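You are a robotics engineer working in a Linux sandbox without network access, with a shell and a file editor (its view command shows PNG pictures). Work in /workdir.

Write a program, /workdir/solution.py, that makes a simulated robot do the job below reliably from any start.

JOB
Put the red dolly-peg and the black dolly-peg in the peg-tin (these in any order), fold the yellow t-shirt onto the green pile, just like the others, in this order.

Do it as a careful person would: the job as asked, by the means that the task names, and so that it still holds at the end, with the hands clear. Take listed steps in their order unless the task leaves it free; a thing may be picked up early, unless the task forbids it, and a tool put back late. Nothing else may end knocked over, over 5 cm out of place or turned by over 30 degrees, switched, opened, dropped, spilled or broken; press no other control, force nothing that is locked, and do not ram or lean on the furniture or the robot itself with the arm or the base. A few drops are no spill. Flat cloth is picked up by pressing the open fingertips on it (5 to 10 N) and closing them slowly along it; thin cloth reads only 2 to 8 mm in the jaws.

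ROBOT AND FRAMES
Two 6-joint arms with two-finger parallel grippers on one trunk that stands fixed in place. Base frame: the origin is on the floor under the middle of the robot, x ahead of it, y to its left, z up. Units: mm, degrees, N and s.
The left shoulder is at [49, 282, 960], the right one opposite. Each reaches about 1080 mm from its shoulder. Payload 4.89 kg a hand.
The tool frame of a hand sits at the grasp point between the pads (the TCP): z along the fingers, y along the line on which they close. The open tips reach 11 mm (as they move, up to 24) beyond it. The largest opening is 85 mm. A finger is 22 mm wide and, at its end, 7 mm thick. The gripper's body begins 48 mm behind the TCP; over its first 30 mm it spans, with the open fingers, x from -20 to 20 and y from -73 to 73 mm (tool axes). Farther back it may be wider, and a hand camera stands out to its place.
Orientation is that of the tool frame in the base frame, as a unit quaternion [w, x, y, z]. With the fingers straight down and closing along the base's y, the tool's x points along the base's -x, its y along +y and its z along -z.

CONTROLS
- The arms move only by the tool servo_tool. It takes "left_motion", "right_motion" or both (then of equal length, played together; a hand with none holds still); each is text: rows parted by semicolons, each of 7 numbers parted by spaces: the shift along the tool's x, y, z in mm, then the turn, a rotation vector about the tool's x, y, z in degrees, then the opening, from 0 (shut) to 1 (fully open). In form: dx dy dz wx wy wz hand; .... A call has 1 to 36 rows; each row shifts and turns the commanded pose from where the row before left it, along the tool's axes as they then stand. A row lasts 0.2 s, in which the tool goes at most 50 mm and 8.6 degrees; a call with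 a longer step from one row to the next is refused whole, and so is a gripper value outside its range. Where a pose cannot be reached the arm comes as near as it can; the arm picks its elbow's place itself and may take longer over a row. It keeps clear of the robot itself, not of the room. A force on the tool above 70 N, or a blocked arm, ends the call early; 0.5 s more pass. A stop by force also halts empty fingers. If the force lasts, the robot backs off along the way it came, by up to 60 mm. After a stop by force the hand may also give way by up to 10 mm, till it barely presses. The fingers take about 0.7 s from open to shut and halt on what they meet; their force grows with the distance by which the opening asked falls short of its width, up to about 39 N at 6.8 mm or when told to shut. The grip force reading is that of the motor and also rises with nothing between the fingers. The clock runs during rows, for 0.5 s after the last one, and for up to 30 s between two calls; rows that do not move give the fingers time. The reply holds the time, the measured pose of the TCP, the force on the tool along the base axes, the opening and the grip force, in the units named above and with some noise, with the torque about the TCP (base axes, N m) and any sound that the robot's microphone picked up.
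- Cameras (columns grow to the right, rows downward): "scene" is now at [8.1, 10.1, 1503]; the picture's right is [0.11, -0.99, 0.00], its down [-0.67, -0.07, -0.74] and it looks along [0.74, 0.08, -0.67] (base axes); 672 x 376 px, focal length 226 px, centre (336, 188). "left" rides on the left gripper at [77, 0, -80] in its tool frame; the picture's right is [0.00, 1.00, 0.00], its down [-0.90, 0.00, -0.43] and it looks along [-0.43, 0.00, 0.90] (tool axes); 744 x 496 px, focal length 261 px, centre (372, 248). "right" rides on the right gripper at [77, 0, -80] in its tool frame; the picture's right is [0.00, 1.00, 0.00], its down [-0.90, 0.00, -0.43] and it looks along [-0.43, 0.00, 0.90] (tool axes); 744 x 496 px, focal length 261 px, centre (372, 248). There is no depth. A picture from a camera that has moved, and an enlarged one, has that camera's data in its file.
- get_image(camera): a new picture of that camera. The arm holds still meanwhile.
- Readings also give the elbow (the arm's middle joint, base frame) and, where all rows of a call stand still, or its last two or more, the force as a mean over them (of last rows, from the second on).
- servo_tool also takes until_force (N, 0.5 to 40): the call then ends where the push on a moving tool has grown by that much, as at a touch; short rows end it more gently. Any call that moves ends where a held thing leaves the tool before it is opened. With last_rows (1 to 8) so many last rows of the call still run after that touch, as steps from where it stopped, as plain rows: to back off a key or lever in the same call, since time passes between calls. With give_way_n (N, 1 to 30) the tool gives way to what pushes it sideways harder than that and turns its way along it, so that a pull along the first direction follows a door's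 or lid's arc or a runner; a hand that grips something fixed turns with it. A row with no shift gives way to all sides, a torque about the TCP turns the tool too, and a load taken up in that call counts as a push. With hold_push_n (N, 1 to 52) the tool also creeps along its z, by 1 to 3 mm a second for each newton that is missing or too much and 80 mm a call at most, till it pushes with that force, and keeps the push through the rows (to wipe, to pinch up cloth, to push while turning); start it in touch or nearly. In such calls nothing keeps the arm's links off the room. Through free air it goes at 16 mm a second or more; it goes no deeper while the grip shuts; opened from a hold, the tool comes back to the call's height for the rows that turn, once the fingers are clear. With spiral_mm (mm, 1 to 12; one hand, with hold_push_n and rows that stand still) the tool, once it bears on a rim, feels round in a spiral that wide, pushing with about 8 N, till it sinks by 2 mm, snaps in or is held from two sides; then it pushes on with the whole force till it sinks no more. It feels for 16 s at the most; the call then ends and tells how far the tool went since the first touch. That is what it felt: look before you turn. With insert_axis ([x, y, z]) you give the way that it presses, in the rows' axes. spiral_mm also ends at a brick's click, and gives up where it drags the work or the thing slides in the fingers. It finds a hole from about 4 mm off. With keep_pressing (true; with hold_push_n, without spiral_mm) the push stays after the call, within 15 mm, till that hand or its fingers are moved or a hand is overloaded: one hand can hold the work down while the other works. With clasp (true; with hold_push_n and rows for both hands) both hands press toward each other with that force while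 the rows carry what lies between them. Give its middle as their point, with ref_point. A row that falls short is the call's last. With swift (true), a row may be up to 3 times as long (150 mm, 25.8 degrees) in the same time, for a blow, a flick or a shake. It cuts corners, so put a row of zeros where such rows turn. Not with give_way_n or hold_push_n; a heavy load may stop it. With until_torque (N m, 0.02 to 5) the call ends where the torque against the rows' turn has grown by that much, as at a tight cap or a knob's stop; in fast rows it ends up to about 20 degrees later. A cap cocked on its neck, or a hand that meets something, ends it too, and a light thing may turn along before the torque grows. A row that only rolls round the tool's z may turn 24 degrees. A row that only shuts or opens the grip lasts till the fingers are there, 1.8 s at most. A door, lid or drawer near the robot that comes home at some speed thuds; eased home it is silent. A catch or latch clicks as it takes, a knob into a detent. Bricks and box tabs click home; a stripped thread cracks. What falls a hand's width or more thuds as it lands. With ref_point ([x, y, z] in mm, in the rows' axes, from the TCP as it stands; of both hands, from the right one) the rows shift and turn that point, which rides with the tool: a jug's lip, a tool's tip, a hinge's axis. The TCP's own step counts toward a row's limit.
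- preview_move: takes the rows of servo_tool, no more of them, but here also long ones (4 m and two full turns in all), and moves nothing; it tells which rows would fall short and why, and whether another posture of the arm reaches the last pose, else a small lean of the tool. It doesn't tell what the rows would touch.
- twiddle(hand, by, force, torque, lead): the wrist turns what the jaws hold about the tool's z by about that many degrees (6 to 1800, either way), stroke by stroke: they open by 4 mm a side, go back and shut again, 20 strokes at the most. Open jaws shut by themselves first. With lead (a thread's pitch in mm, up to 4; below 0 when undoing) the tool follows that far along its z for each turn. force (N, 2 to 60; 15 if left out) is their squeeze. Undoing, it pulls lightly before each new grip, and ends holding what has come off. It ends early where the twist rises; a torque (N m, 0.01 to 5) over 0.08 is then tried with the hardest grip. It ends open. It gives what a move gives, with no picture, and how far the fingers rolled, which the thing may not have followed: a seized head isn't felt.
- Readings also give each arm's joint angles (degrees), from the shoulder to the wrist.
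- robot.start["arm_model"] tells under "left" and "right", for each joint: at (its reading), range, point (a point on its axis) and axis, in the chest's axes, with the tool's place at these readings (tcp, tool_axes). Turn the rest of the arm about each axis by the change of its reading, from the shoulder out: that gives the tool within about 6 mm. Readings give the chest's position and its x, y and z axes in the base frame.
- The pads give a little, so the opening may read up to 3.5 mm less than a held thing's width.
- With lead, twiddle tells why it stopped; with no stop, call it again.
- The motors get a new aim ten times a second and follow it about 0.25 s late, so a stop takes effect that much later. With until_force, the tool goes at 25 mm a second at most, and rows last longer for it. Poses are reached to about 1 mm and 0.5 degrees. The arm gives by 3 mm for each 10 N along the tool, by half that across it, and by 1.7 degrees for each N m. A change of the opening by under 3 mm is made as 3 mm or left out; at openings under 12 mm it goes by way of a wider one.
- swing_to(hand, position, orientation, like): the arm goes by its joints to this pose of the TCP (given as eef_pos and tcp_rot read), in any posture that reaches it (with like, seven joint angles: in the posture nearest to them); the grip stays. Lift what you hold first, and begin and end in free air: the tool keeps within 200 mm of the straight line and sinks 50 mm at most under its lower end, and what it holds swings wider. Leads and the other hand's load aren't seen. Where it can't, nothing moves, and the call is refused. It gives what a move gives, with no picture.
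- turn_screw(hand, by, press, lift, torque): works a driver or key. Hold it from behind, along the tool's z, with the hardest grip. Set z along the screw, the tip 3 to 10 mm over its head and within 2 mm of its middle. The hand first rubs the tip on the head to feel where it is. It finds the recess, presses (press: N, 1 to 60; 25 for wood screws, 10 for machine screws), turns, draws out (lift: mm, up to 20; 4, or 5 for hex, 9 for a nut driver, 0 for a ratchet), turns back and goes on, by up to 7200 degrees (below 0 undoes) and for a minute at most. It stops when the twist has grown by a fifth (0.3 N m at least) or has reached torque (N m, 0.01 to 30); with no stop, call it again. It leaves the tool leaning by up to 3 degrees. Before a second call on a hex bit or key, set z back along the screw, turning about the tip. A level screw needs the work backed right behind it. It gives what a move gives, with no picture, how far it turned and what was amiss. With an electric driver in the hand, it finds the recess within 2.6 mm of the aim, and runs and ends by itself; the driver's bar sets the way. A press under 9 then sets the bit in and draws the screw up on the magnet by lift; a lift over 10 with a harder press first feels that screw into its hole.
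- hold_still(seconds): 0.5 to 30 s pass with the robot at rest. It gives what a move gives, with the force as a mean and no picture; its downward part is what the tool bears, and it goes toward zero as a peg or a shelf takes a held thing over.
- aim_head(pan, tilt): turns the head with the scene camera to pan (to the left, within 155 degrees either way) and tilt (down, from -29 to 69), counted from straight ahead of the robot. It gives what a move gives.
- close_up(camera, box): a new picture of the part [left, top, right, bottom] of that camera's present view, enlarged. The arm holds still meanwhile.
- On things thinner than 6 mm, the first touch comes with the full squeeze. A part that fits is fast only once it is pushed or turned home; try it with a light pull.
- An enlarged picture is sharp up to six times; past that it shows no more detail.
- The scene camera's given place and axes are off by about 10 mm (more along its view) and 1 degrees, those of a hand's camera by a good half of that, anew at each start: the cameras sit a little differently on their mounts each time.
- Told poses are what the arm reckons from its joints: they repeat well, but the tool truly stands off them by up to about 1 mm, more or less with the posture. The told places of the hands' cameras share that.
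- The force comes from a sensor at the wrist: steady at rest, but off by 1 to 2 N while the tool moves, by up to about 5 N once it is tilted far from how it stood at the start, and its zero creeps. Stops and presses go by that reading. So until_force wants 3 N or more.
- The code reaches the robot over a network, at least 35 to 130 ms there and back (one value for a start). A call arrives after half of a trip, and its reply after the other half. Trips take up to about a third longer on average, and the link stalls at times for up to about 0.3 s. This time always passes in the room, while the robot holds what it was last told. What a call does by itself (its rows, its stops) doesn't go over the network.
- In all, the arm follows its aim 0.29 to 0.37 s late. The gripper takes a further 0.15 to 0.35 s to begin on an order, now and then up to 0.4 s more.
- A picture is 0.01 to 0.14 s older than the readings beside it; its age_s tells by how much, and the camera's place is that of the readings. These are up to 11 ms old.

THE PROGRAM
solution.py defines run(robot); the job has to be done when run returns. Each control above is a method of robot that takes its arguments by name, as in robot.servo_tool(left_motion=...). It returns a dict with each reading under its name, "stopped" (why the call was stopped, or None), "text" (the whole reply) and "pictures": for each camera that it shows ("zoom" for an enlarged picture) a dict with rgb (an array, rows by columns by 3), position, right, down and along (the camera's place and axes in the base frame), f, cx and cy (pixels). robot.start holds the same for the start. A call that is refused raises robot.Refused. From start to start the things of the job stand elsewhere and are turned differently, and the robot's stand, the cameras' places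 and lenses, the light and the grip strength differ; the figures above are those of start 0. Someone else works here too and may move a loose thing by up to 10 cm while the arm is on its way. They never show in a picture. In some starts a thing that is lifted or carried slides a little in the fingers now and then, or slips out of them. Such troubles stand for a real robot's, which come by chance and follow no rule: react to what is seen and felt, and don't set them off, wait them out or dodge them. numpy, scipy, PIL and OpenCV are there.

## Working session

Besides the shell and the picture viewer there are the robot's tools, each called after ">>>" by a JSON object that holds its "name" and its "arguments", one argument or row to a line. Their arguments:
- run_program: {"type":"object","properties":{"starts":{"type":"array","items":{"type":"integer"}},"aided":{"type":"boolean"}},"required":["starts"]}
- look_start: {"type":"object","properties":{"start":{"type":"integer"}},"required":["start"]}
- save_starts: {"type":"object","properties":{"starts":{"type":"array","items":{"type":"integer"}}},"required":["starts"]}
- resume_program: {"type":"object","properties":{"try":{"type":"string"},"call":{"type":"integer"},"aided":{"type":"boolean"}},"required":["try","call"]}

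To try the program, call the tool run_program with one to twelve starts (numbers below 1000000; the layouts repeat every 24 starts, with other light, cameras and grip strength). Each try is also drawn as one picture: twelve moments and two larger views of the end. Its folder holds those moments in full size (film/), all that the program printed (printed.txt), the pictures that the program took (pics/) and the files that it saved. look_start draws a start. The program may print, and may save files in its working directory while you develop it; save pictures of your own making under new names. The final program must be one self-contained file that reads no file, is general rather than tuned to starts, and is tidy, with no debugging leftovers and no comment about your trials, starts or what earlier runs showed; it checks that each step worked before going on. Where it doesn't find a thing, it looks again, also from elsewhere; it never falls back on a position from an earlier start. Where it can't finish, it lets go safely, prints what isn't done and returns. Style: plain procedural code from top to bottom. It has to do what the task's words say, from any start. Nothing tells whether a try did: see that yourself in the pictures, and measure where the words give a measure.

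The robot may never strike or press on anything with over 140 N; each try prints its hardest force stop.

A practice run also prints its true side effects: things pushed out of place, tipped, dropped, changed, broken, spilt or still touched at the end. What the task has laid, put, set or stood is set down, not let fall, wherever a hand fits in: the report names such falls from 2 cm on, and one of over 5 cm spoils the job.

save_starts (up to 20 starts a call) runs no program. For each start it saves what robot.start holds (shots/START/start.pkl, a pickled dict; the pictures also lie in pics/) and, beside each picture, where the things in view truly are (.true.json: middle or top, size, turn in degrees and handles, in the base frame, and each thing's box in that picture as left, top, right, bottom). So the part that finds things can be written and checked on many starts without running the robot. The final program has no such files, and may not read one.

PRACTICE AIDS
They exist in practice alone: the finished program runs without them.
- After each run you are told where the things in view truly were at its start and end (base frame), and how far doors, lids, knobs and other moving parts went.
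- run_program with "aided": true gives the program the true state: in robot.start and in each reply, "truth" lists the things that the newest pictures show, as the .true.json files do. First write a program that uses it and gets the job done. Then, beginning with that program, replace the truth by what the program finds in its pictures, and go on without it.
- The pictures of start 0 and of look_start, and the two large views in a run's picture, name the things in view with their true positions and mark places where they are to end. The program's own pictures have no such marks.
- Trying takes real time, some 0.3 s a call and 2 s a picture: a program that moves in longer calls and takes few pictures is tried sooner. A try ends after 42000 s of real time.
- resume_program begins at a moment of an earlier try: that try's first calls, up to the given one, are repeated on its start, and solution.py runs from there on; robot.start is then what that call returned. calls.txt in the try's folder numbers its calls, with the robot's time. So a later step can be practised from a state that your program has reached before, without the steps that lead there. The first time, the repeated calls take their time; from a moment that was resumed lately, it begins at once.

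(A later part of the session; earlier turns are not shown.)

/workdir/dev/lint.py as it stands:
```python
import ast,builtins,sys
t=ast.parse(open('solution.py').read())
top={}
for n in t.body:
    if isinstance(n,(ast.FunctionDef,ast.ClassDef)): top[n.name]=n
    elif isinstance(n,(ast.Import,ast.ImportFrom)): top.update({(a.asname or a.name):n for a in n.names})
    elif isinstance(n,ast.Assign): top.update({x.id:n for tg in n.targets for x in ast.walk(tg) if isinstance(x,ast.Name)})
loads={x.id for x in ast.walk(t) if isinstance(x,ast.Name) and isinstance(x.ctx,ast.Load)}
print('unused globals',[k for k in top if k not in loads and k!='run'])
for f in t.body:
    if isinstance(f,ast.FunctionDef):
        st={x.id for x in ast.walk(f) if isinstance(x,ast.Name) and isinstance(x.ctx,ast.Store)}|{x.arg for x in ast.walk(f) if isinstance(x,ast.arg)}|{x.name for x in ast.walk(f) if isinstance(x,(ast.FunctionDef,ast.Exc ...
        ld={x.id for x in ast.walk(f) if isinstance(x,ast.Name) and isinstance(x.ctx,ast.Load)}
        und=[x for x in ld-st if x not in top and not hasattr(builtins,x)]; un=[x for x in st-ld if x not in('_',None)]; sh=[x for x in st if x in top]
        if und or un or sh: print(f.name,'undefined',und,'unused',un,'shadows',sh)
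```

View /workdir/v/a.png

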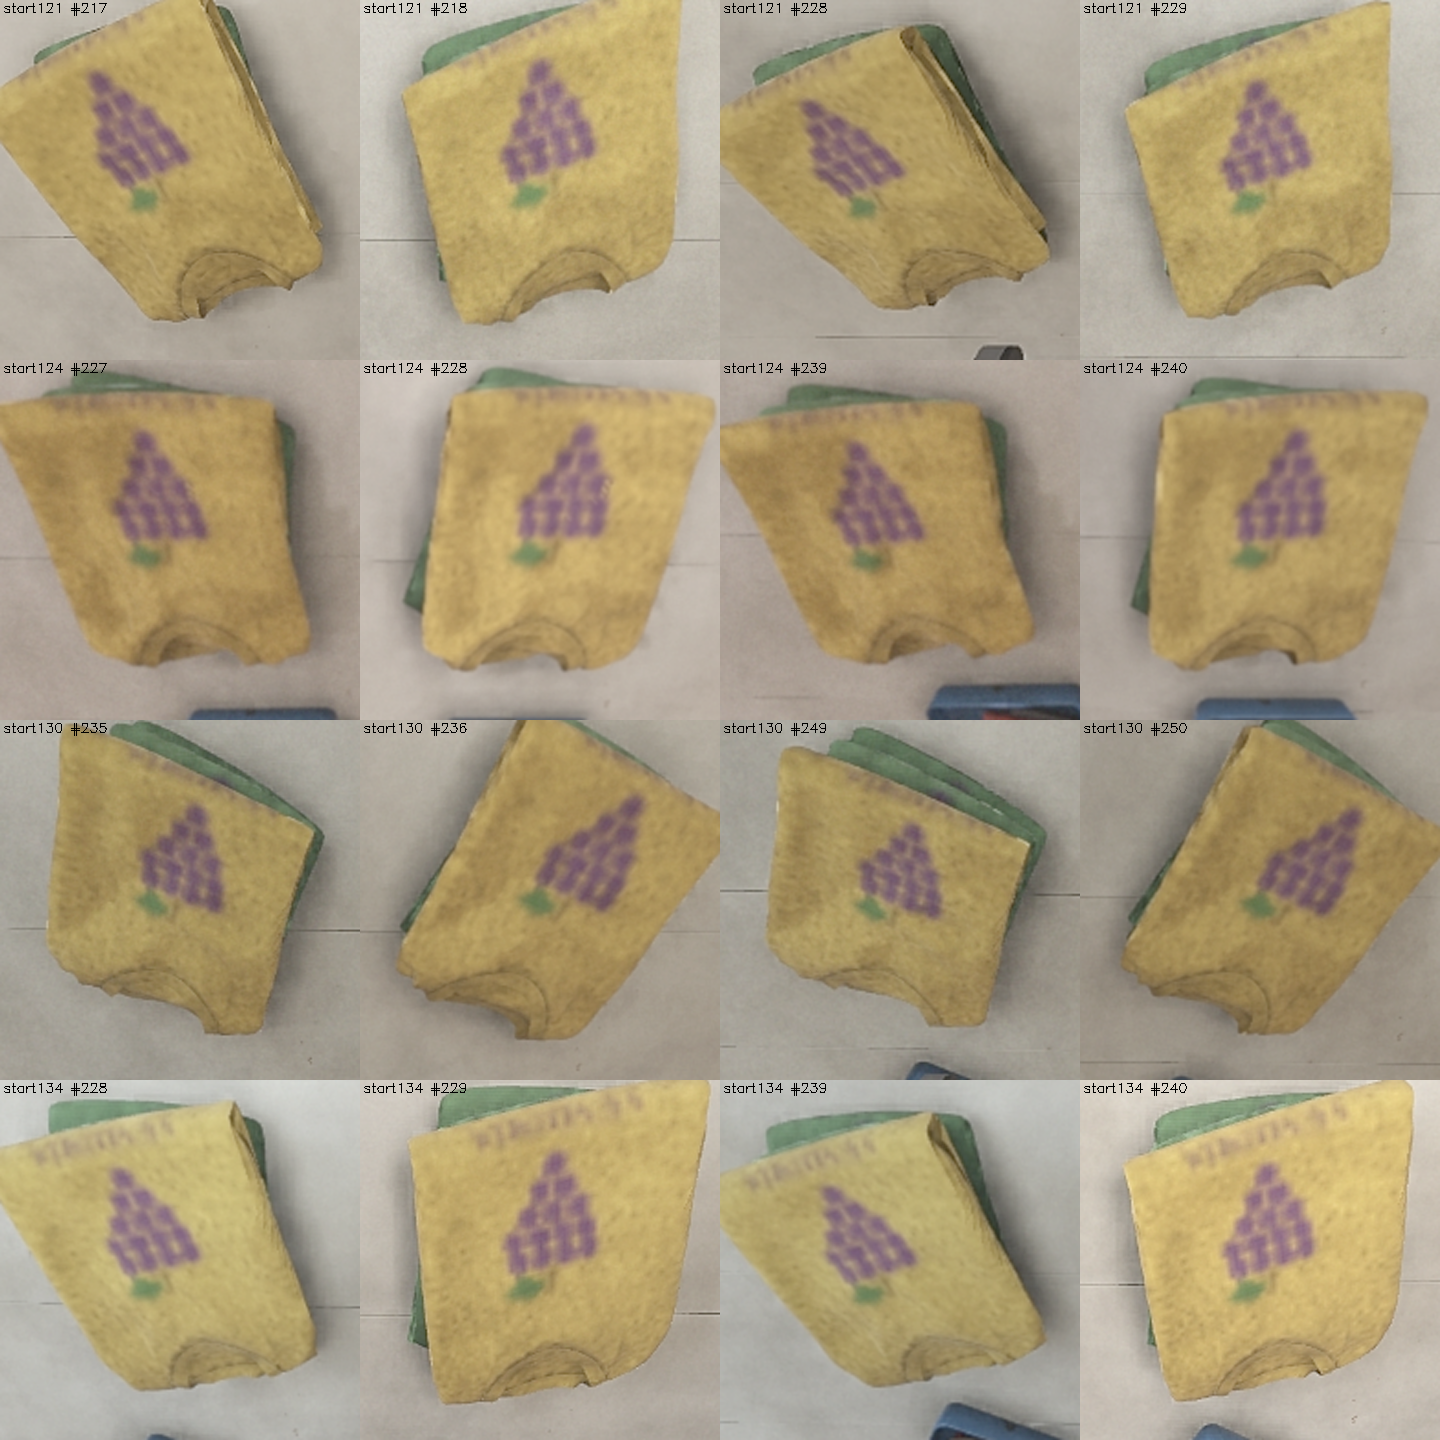

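```bash
cd /workdir && md5sum solution.py runs/018_start121/solution.py && wc -l solution.py && ls runs | tail -30 && cat final.sh
```

```text
b6127da1d58caab788dc53d256b11980  solution.py
b6127da1d58caab788dc53d256b11980  runs/018_start121/solution.py
1803 solution.py
016_start18
016_start20
016_start22
016_start3
016_start4
016_start8
017_start0
017_start12
017_start13
017_start16
017_start19
017_start2
017_start21
017_start22
017_start23
017_start6
017_start7
017_start9
018_start121
018_start123
018_start124
018_start125
018_start128
018_start130
018_start131
018_start134
018_start135
018_start137
018_start138
018_start142
#!/bin/sh
cd /workdir; cat src/*.py | grep -vE '^\s*(say|tag|dev_look)\(' > solution.py; python3 dev/lint.py; python3 -c "import ast;ast.parse(open('solution.py').read())"; grep -nE 'LOG|say\(|tag\(|dev_|truth|open\(' solution.py; wc -l solution.py; awk 'length>135' solution.py | wc -l; md5sum solution.py
```

```bash
cd /workdir && sed -n 1,520p solution.py
```

```text
import itertools

import cv2
import numpy as np
from scipy import ndimage
from scipy.optimize import least_squares
from scipy.spatial.transform import Rotation

HANDS = ("left", "right")
SIDE = {"left": 1.0, "right": -1.0}
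OTHER = {"left": "right", "right": "left"}
UP = np.array([0.0, 0.0, 1.0])
FULL_OPENING = 85.0

S = {}


class GiveUp(Exception):
    """A step cannot be finished."""


# ---------------------------------------------------------------- geometry

def unit(v):
    v = np.asarray(v, float)
    return v / max(np.linalg.norm(v), 1e-9)


def heading(v):
    return float(np.degrees(np.arctan2(v[1], v[0])))


def direction(degrees):
    return np.array([np.cos(np.radians(degrees)), np.sin(np.radians(degrees))])


def leftward(v):
    return np.array([-v[1], v[0]])


def wrap(degrees, period=360.0):
    return (degrees + period / 2) % period - period / 2


def spin(axis, degrees):
    return Rotation.from_rotvec(np.multiply.outer(np.radians(degrees), unit(axis))).as_matrix()


def above(xy, height):
    """The point at that height over the table."""
    return np.array([xy[0], xy[1], S["table"] + height])


# ---------------------------------------------------------------- arms

def arm_base(hand):
    return np.array([60.0, 420.0 * SIDE[hand], 960.0])


def outward(hand, point):
    """The heading from an arm's base to a point."""
    return heading(np.asarray(point)[:2] - arm_base(hand)[:2])


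def tool(yaw, pitch=0.0, lean=0.0, toward=0.0):
    """Fingers down, closing across the heading yaw, their tips pitched along it and then leant toward a heading."""
    turned = spin(UP, yaw) @ spin([0, 1, 0], -pitch) @ np.diag([-1.0, 1.0, -1.0])
    return spin([*leftward(direction(toward)), 0], -lean) @ turned


def posture(hand, position, rotation):
    """The stretch in mm that the arm has left at tool poses, the roll of its wrist and how far it is from locking."""
    along, across = rotation[..., 2], rotation[..., 0]
    wrist = position - 242.0 * along - arm_base(hand)
    flat = np.maximum(np.hypot(wrist[..., 0], wrist[..., 1]), 135.0)
    angle = np.arctan2(wrist[..., 1], wrist[..., 0]) + SIDE[hand] * np.arcsin(134.0 / flat)
    link = np.cross(along, np.stack([-np.sin(angle), np.cos(angle), 0 * angle], -1))
    freedom = np.linalg.norm(link, axis=-1)
    link = link / np.maximum(freedom, 1e-6)[..., None]
    roll = np.degrees(np.arctan2((across * np.cross(along, link)).sum(-1), -(across * link).sum(-1)))
    end = wrist - 100.0 * link
    return 817.0 - np.hypot(end[..., 0] * np.cos(angle) + end[..., 1] * np.sin(angle), end[..., 2]), roll, freedom


def reach_left(hand, position, rotation):
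    """The stretch that the arm has left at tool poses; below zero where it cannot take them."""
    stretch, roll, freedom = posture(hand, position, rotation)
    return np.where((np.abs(roll) < 165) & (freedom > 0.35), stretch, -100.0)


def leant_tool(hand, position, yaw, spare=12.0):
    """The most upright tool rotation with that yaw in which the arm reaches a point."""
    for lean in np.arange(0.0, 90.0, 2.0):
        rotation = tool(yaw, 0.0, lean, outward(hand, position))
        if reach_left(hand, position, rotation) >= spare:
            return rotation
    return tool(yaw, 0.0, 60.0, outward(hand, position))


def arm_balls(hand, position, rotation):
    """Middles and radii of balls that fill an arm and its gripper."""
    base, along = arm_base(hand), rotation[:, 2]
    wrist = position - 242.0 * along
    angle = heading(wrist - base) + SIDE[hand] * np.degrees(np.arcsin(134.0 / max(np.hypot(*(wrist - base)[:2]), 135.0)))
    ahead, aside = spin(UP, angle).T[:2]
    end = wrist - 100.0 * unit(np.cross(along, aside))
    far, high = (end - base) @ ahead, (end - base)[2]
    span = min(np.hypot(far, high), 816.0)
    rise = np.arctan2(high, far) + np.arccos(min((425.0 ** 2 + span ** 2 - 392.0 ** 2) / (850.0 * span), 1.0))
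    elbow, inward = base + 425.0 * (np.cos(rise) * ahead + np.sin(rise) * UP), -138.0 * SIDE[hand] * aside
    chain = [position - 90.0 * along, wrist, end, base + far * ahead + high * UP, elbow, elbow + inward, base + inward]
    links = np.concatenate([np.linspace(a, b, count) for a, b, count in zip(chain, chain[1:], (5, 3, 4, 9, 3, 7))])
    gripper = np.array([(0, 0, 10, 26), (0, -25, -28, 22), (0, 25, -28, 22), (0, -48, -70, 25), (0, 48, -70, 25),
                        (77, 0, -85, 24), (-52, 0, -112, 26)], float)
    return np.vstack([links, position + gripper[:, :3] @ rotation.T]), np.r_[np.repeat((46.0, 62.0), (21, 10)), gripper[:, 3]]


def arms_gap(these, those):
    """The least room between the balls of the two arms, over pairs of their poses."""
    return min((np.linalg.norm(a[:, None] - b, axis=2) - radii[:, None] - others).min()
               for (a, radii), (b, others) in zip(these, those))


def note(reply):
    S["reply"] = reply
    return reply


def measured(hand):
    w, x, y, z = S["reply"][hand + "_tcp_rot"]
    return np.array(S["reply"][hand + "_eef_pos"], float), Rotation.from_quat([x, y, z, w]).as_matrix()


def grip_width(hand):
    return S["reply"][hand + "_grip_width"]


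def place(hand):
    return S["aim"][hand][0].copy()


def row_steps(pose, rows):
    position, rotation = pose[:2]
    steps = []
    for next_position, next_rotation, opening in rows:
        turn = Rotation.from_matrix(rotation.T @ next_rotation).as_rotvec(degrees=True)
        steps.append([*rotation.T @ (next_position - position), *turn, np.clip(opening / FULL_OPENING, 0, 1)])
        position, rotation = next_position, next_rotation
    return np.array(steps)


def play(rows, **options):
    """Play rows of (position, rotation, opening in mm) for one or both hands; return why it stopped, if it did."""
    count = len(next(iter(rows.values())))
    for first in range(0, count, 36):
        part = {hand: rows[hand][first:first + 36] for hand in rows}
        steps = {hand: row_steps(S["aim"][hand], part[hand]) for hand in part}
        texts = {hand + "_motion": "; ".join(" ".join("%.3f" % v for v in step) for step in steps[hand]) for hand in part}
        sizes = np.linalg.norm(np.vstack(list(steps.values()))[:, :6].reshape(-1, 2, 3), axis=2)
        swift = {"swift": True} if (sizes > (49.9, 8.58)).any() else {}
        reply = note(S["robot"].servo_tool(**texts, **swift, **options))
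        misses = {hand: np.linalg.norm(measured(hand)[0] - part[hand][-1][0]) for hand in part}
        stopped = reply["stopped"] or ("fell short" if max(misses.values()) > 22.0 else None)
        for hand in part:
            opening = part[hand][0 if stopped and abs(grip_width(hand) - part[hand][-1][2]) > 10 else -1][2]
            S["aim"][hand] = (*measured(hand), opening) if stopped or misses[hand] > 9.0 else part[hand][-1]
        if stopped:
            return stopped
    return None


def blend(hand, a, b, share):
    """A pose between two others, with the wrist rolled the way round that its joint allows."""
    position = a[0] + share * (b[0] - a[0])
    swing = Rotation.align_vectors([b[1][:, 2]], [a[1][:, 2]])[0].as_rotvec()
    twist = heading(a[1].T @ Rotation.from_rotvec(-swing).as_matrix() @ b[1][:, 0])
    rolled = posture(hand, *a[:2])[1] - posture(hand, *b[:2])[1]
    twist = rolled + wrap(twist - rolled)
    rotation = Rotation.from_rotvec(share * swing).as_matrix() @ a[1] @ spin(UP, share * twist)
    return position, rotation, a[2] + share * (b[2] - a[2])


def path(ways, speed, before=None):
    """Rows that take hands in step through waypoints (position, rotation, opening); None keeps what is there."""
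    rows = {hand: list(before[hand]) if before else [] for hand in ways}
    stations = {}
    for hand, way in ways.items():
        stations[hand] = [rows[hand][-1] if before else S["aim"][hand]]
        for point in way if isinstance(way, list) else [way]:
            last = stations[hand][-1]
            stations[hand].append(tuple(old if new is None else np.asarray(new, float) for old, new in zip(last, point)))
    legs = max(len(way) for way in stations.values()) - 1
    lengths = np.full(legs, 0.05)
    for hand, way in stations.items():
        way += [way[-1]] * (legs + 1 - len(way))
        for k in range(legs):
            turn = 4 * Rotation.from_matrix(way[k][1].T @ blend(hand, way[k], way[k + 1], 0.25)[1]).magnitude()
            lengths[k] = max(lengths[k], np.linalg.norm(way[k + 1][0] - way[k][0]) / (0.2 * speed),
                             np.degrees(turn) / (16.0 if speed > 240 else 8.2))
    marks = np.concatenate([[0.0], np.cumsum(lengths)])
    paces = np.ones(int(np.ceil(marks[-1])) + (marks[-1] > 2))
    if len(paces) > 2:
        paces[[0, -1]] = 0.5
    for mark in np.cumsum(paces) / paces.sum() * marks[-1]:
        k = min(np.searchsorted(marks, mark) - 1, legs - 1)
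        for hand, way in stations.items():
            rows[hand].append(blend(hand, way[k], way[k + 1], (mark - marks[k]) / lengths[k]))
    return rows


def move(ways, speed=220.0, **options):
    return play(path(ways, speed), **options)


def set_opening(openings):
    """Open or shut fingers where the hands stand."""
    return play({hand: [(*S["aim"][hand][:2], opening)] for hand, opening in openings.items()})


def parked(hand):
    """A waypoint beside the robot, out of the scene camera's view of the table."""
    return np.array([540.0, 610.0 * SIDE[hand], 1130.0]), tool(0.0), None


def withdraw(hands, height=150.0):
    """Raise hands straight up and park them."""
    ways = {}
    for hand in hands:
        lifted = place(hand)
        lifted[2] = max(lifted[2], S["table"] + height)
        ways[hand] = [(lifted, None, None), parked(hand)]
    move(ways, speed=450.0)


def travel(goals):
    """Bring the hands through free air to a waypoint each, one after the other where the arms would meet."""
    stay = dict.fromkeys(HANDS, (None, None, None))
    for attempt in range(3):
        lifted = {}
        for hand in HANDS:
            rise = max(S["table"] + 170.0 - place(hand)[2], 0.0)
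            lifted[hand] = (place(hand) + [*-0.3 * rise * direction(outward(hand, place(hand))), rise], None, None)
        orders = [[goals]] + [[{hand: goals[hand]}, goals] for hand in HANDS]
        orders += [[{hand: parked(hand)}, {hand: parked(hand), OTHER[hand]: goals[OTHER[hand]]}, goals] for hand in HANDS]
        best = -np.inf, None
        for order in orders[3 * (attempt > 0):]:
            rows = path({hand: [lifted[hand]] + [{**stay, **step}[hand] for step in order] for hand in HANDS}, 400.0)
            gap = arms_gap(*([arm_balls(hand, *row[:2]) for row in rows[hand][min(2, len(rows[hand]) - 1):]] for hand in HANDS))
            best = max(best, (gap, rows), key=lambda pair: pair[0])
            if gap > 16:
                break
        if not play(best[1]):
            return
    raise GiveUp("an arm is held up")


def tip_reach(opening):
    """How far the fingertips stand out beyond the TCP at an opening."""
    return np.sqrt(57.0 ** 2 - (opening / 2 - 5.5) ** 2) - 32.8


def begin(robot):
    S.clear()
    S.update(robot=robot, table=740.0, covered=False, white={}, whole={},
             mount={camera: np.zeros(6) for camera in (*HANDS, "scene")})
    note(robot.start)
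    S["aim"] = {hand: (*measured(hand), min(grip_width(hand), FULL_OPENING)) for hand in HANDS}


# ---------------------------------------------------------------- pictures

def take(camera, around=None):
    """A picture of a camera, enlarged to hold the given points if there are any."""
    robot = S["robot"]
    if around is None:
        picture = dict(robot.get_image(camera=camera)["pictures"][camera], camera=camera)
        S["whole"][camera] = picture
        return picture
    whole = S["whole"][camera] if camera == "scene" else take(camera)
    pixels = project(whole, around)
    size = whole["rgb"].shape[1::-1]
    low = np.clip(pixels.min(0), 0, np.subtract(size, 40))
    high = np.clip(pixels.max(0), low + 40, size)
    reply = robot.close_up(camera=camera, box=[int(v) for v in (*low, *high)])
    return dict(reply["pictures"]["zoom"], camera=camera)


def camera_pose(picture, mounts=None):
    error = (mounts or S["mount"])[picture["camera"]]
    axes = np.stack([picture["right"], picture["down"], picture["along"]], 1)
    return picture["position"] + axes @ error[:3], axes @ Rotation.from_rotvec(error[3:], degrees=True).as_matrix()


def project(picture, points):
    origin, axes = camera_pose(picture)
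    local = (np.asarray(points, float) - origin) @ axes
    depth = np.maximum(local[..., 2:], 1.0)
    return picture["f"] * local[..., :2] / depth + (picture["cx"] - 0.5, picture["cy"] - 0.5)


def rays(picture, pixels, mounts=None):
    origin, axes = camera_pose(picture, mounts)
    flat = (np.asarray(pixels, float) - (picture["cx"] - 0.5, picture["cy"] - 0.5)) / picture["f"]
    return origin, np.concatenate([flat, np.ones_like(flat[..., :1])], -1) @ axes.T


def on_level(picture, pixels, z, mounts=None):
    origin, ways = rays(picture, pixels, mounts)
    return origin[:2] + ways[..., :2] * (z - origin[2]) / ways[..., 2:]


def grid(low, high, step):
    return np.stack(np.meshgrid(np.arange(low[0], high[0], step), np.arange(low[1], high[1], step), indexing="ij"), -1)


def resample(picture, image, points):
    pixels = project(picture, points).astype(np.float32)
    return cv2.remap(image.astype(np.float32), pixels[..., 0], pixels[..., 1], cv2.INTER_LINEAR)


def from_above(picture, image, cells, z):
    return resample(picture, image, np.concatenate([cells, np.full_like(cells[..., :1], z)], -1))


def table_colour(picture):
    """The colour of the bare table in a picture, which serves as its white."""
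    seen = from_above(picture, picture["rgb"], grid((620, -500), (1100, 600), 4.0), S["table"]).reshape(-1, 3)
    seen = seen[seen.min(1) > 60]
    tint = -np.diff(np.log(seen), axis=1)
    seen = seen[(np.abs(tint - (0.05, 0.09)) < 0.2).all(1)]
    return np.median(seen, 0) if len(seen) > 200 else np.array([165.0, 155.0, 140.0])


def colours(picture):
    """Masks of the colours that the job's things have."""
    if "masks" not in picture:
        if picture["camera"] not in S["white"]:
            S["white"][picture["camera"]] = table_colour(picture)
        rgb = cv2.GaussianBlur(picture["rgb"].astype(np.float32), (0, 0), 0.9) / S["white"][picture["camera"]]
        logs = np.log(rgb + 0.025)
        rg, gb, light = logs[..., 0] - logs[..., 1], logs[..., 1] - logs[..., 2], rgb.max(2)
        neutral = np.hypot(rg, gb) < 0.16
        picture["masks"] = dict(
            yellow=(gb > 0.24) & (gb - 1.5 * rg > 0.13) & (rg > -0.02),
            green=(rg < -0.11) & (gb > 0.08),
            purple=(rg > 0.04) & (gb < -0.14) & (rg > -0.3 * gb) & (light > 0.2),
            blue=(rg + gb < -0.38) & (gb < 0.72 * rg) & (rg < -0.1),
            red=(rg > 0.33) & (gb < 0.4 * rg),
            black=np.hypot(rg, gb) < 0.25,
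            soot=(np.abs(rg) < 0.16) & (gb > -0.17) & (gb < 0.12) & (rg + gb > -0.23) & (light < 0.5),
            bare=neutral & (light > 0.55),
            grey=neutral & (light > 0.38),
            light=light)
    return picture["masks"]


def blobs(mask, least=1):
    """The connected parts of a mask, the largest first."""
    labels, count = ndimage.label(mask)
    sizes = np.bincount(labels.ravel(), minlength=count + 1)
    return [labels == k for k in np.argsort(-sizes) if k and sizes[k] >= least]


def disc(radius):
    size = 2 * int(round(radius)) + 1
    return cv2.getStructuringElement(cv2.MORPH_ELLIPSE, (size, size))


def morph(mask, operation, radius):
    return cv2.morphologyEx(mask.astype(np.uint8), operation, disc(radius)) > 0


def rectangle(points):
    """Middle, long and short size and the heading of the long side of the least rectangle round points."""
    middle, sizes, angle = cv2.minAreaRect(np.asarray(points, np.float32))
    return np.array(middle), max(sizes), min(sizes), wrap(angle + (0 if sizes[0] >= sizes[1] else 90), 180)


# ---------------------------------------------------------------- camera calibration

def texture(picture, cells, z, colour):
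    """The fine pattern of a level surface seen from above, and where it is seen."""
    masks = colours(picture)
    seen = morph(from_above(picture, masks[colour], cells, z) > 0.5, cv2.MORPH_CLOSE, 2)
    seen = morph(seen, cv2.MORPH_ERODE, 5).astype(np.float32)
    shade = from_above(picture, np.log(picture["rgb"].mean(2) + 4.0), cells, z) * seen
    fine, coarse = (cv2.GaussianBlur(shade, (0, 0), s) / (cv2.GaussianBlur(seen, (0, 0), s) + 1e-4) for s in (1.3, 5))
    return np.clip(fine - coarse, -0.06, 0.06) * seen, seen


def texture_pairs(first, second, search, half=18):
    """Cell indices at which two patterns show the same spot."""
    pairs = []
    edge = half + search
    for i in range(edge, first[0].shape[0] - edge, half):
        for j in range(edge, first[0].shape[1] - edge, half + 6):
            patch = np.s_[i - half:i + half + 1, j - half:j + half + 1]
            if min(first[1][patch].mean(), second[1][patch].mean()) < 0.8:
                continue
            score = cv2.matchTemplate(second[0][i - edge:i + edge + 1, j - edge:j + edge + 1], first[0][patch],
                                      cv2.TM_CCOEFF_NORMED)
            a, b = np.unravel_index(score.argmax(), score.shape)
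            if score[a, b] < 0.5 or not (0 < a < 2 * search and 0 < b < 2 * search):
                continue
            fine = [(low - high) / (2 * (low + high - 2 * score[a, b]) - 1e-9)
                    for low, high in (score[[a - 1, a + 1], b], score[a, [b - 1, b + 1]])]
            pairs.append((i, j, i + a - search + fine[0], j + b - search + fine[1]))
    return np.array(pairs).reshape(-1, 4)


def calibrate(pictures):
    """Find how the cameras sit on their mounts, from table and floor patterns that several pictures share."""
    cameras = list(S["mount"])
    spread = np.array([[10, 10, 15, 1, 1, 1] if camera == "scene" else [6, 6, 6, 0.6, 0.6, 0.6] for camera in cameras])
    surfaces = ((S["table"], (560, -800), (1200, 900), 2.0, "bare"), (0.0, (100, -1000), (700, 1000), 5.0, "grey"))
    for search in (16, 6):
        links = []
        for z, low, high, step, colour in surfaces:
            cells = grid(low, high, step)
            used = [p for p in pictures if z > 0 or p["camera"] != "scene"]
            patterns = [texture(picture, cells, z, colour) for picture in used]
            for a in range(len(used)):
                for b in range(a):
                    pairs = texture_pairs(patterns[a], patterns[b], search if z > 0 else search // 2 + 1)
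                    if len(pairs):
                        spots = [np.c_[low + step * part, np.full(len(part), z)] for part in (pairs[:, :2], pairs[:, 2:])]
                        links.append((used[a], project(used[a], spots[0]), used[b], project(used[b], spots[1]), z, step))

        def misfit(errors):
            mounts = dict(zip(cameras, errors.reshape(-1, 6) * spread))
            gaps = [(on_level(a, in_a, z, mounts) - on_level(b, in_b, z, mounts)).ravel() / step
                    for a, in_a, b, in_b, z, step in links]
            return np.concatenate(gaps + [0.5 * errors])

        errors = (np.array([S["mount"][camera] for camera in cameras]) / spread).ravel()
        for scale in (3.0, 0.7):
            errors = least_squares(misfit, errors, loss="cauchy", f_scale=scale, max_nfev=15).x
        S["mount"] = dict(zip(cameras, errors.reshape(-1, 6) * spread))
    return np.mean(np.abs(misfit(errors)) < 1.0)


# ---------------------------------------------------------------- the room

PEG_COLOURS = ("red", "black")
PEG_LENGTH, PEG_WIDTH = 100.0, 16.0
BOX_SIZES = {"blue": (165.0, 96.0, 40.0), "green": (202.0, 170.0, 40.0)}
SHADED_FOOT = {"blue": 5.5, "green": 0.0}


def table_view():
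    """An enlarged scene picture of the table."""
    near, right, left = S.get("edges", (560.0, -800.0, 800.0))
    return take("scene", [above((x, y), 0.0) for x in (near - 20, 1250.0) for y in (right + 100, left)])


def table_ends(picture):
    """The table's right and left ends."""
    cells = grid((640, -1300), (1150, 1300), 5.0)
    top = np.any([colours(picture)[colour] for colour in ("bare", "green", "yellow")], 0)
    ys = cells[0, :, 1][blobs(from_above(picture, top, cells, S["table"]).mean(0) > 0.3)[0]]
    return ys[0], ys[-1]


def table_front(pictures, middle):
    """The table's near edge, where pictures from above turn from floor to table."""
    cells = grid((450, middle - 300), (720, middle + 300), 2.0)
    light = np.median(np.hstack([from_above(p, colours(p)["light"], cells, S["table"]) for p in pictures]), axis=1)
    return cells[np.argmax(light[4:] - light[:-4]) + 2, 0, 0]


def on_table(picture):
    """The pixels that show the table or what stands on it."""
    near, right, left = S["edges"]
    pixels = np.stack(np.meshgrid(*map(np.arange, picture["rgb"].shape[1::-1])), -1)
    spots = on_level(picture, pixels, S["table"])
    return ((spots > (near - 5, right)) & (spots < (1350.0, left))).all(-1) & (rays(picture, pixels)[1][..., 2] < -0.2)


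def box_outline(box, level):
    """Points round a box (x, y, heading, length, width, height) with rounded corners, at a height over the table."""
    ahead = direction(box[2])
    arc = np.stack([direction(a) for a in np.arange(7.5, 360, 15)])
    local = np.sign(arc) * (np.array(box[3:5]) / 2 - 12.0) + 12.0 * arc
    return np.c_[box[:2] + local @ np.stack([ahead, leftward(ahead)]), np.full(len(arc), S["table"] + level)]


def find_box(picture, colour):
    """The tin (blue) or the pile (green) as (x, y, heading, length, width, height), or None."""
    masks = colours(picture)
    parts = blobs(morph(masks[colour] & on_table(picture), cv2.MORPH_CLOSE, 2), 60)
    if not parts:
        return None
    pixels = np.argwhere(parts[0])[:, ::-1]
    sizes = np.array(BOX_SIZES[colour])
    middle, _, _, angle = rectangle(on_level(picture, pixels, S["table"] + sizes[2] / 2))
    probes = np.stack([direction(a) for a in np.arange(0, 360, 7.5)], 1)
    extent = (pixels @ probes).max(0) + 0.5
    pixel_size = np.linalg.norm(above(middle, 0.0) - picture["position"]) / picture["f"]

    def misfit(box):
        outline = project(picture, np.concatenate([box_outline(box, SHADED_FOOT[colour]), box_outline(box, box[5])]))
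        return np.concatenate([((outline @ probes).max(0) - extent) * pixel_size, (box[3:] - sizes) * (3, 3, 5)])

    fits = [least_squares(misfit, [*middle, angle + turn, *sizes], loss="soft_l1", f_scale=2.0) for turn in (0, 45, 90)]
    best = min(fits, key=lambda fit: fit.cost)
    return best.x if np.abs(best.fun).mean() < 4.0 else None


def find_pile(picture):
    """The pile as a box whose heading points to the collars."""
    box = find_box(picture, "green")
    if box is None:
        return None
    cells = grid(box[:2] - 110, box[:2] + 110, 2.0)
    printed = from_above(picture, colours(picture)["purple"], cells, S["table"] + box[5]) > 0.5
    to_collar = box[:2] - cells[printed].mean(0) if printed.sum() > 30 else np.array([1.0, 0.0])
    box[2] = wrap(box[2] + (0 if direction(box[2]) @ to_collar > 0 else 180))
    return box
```

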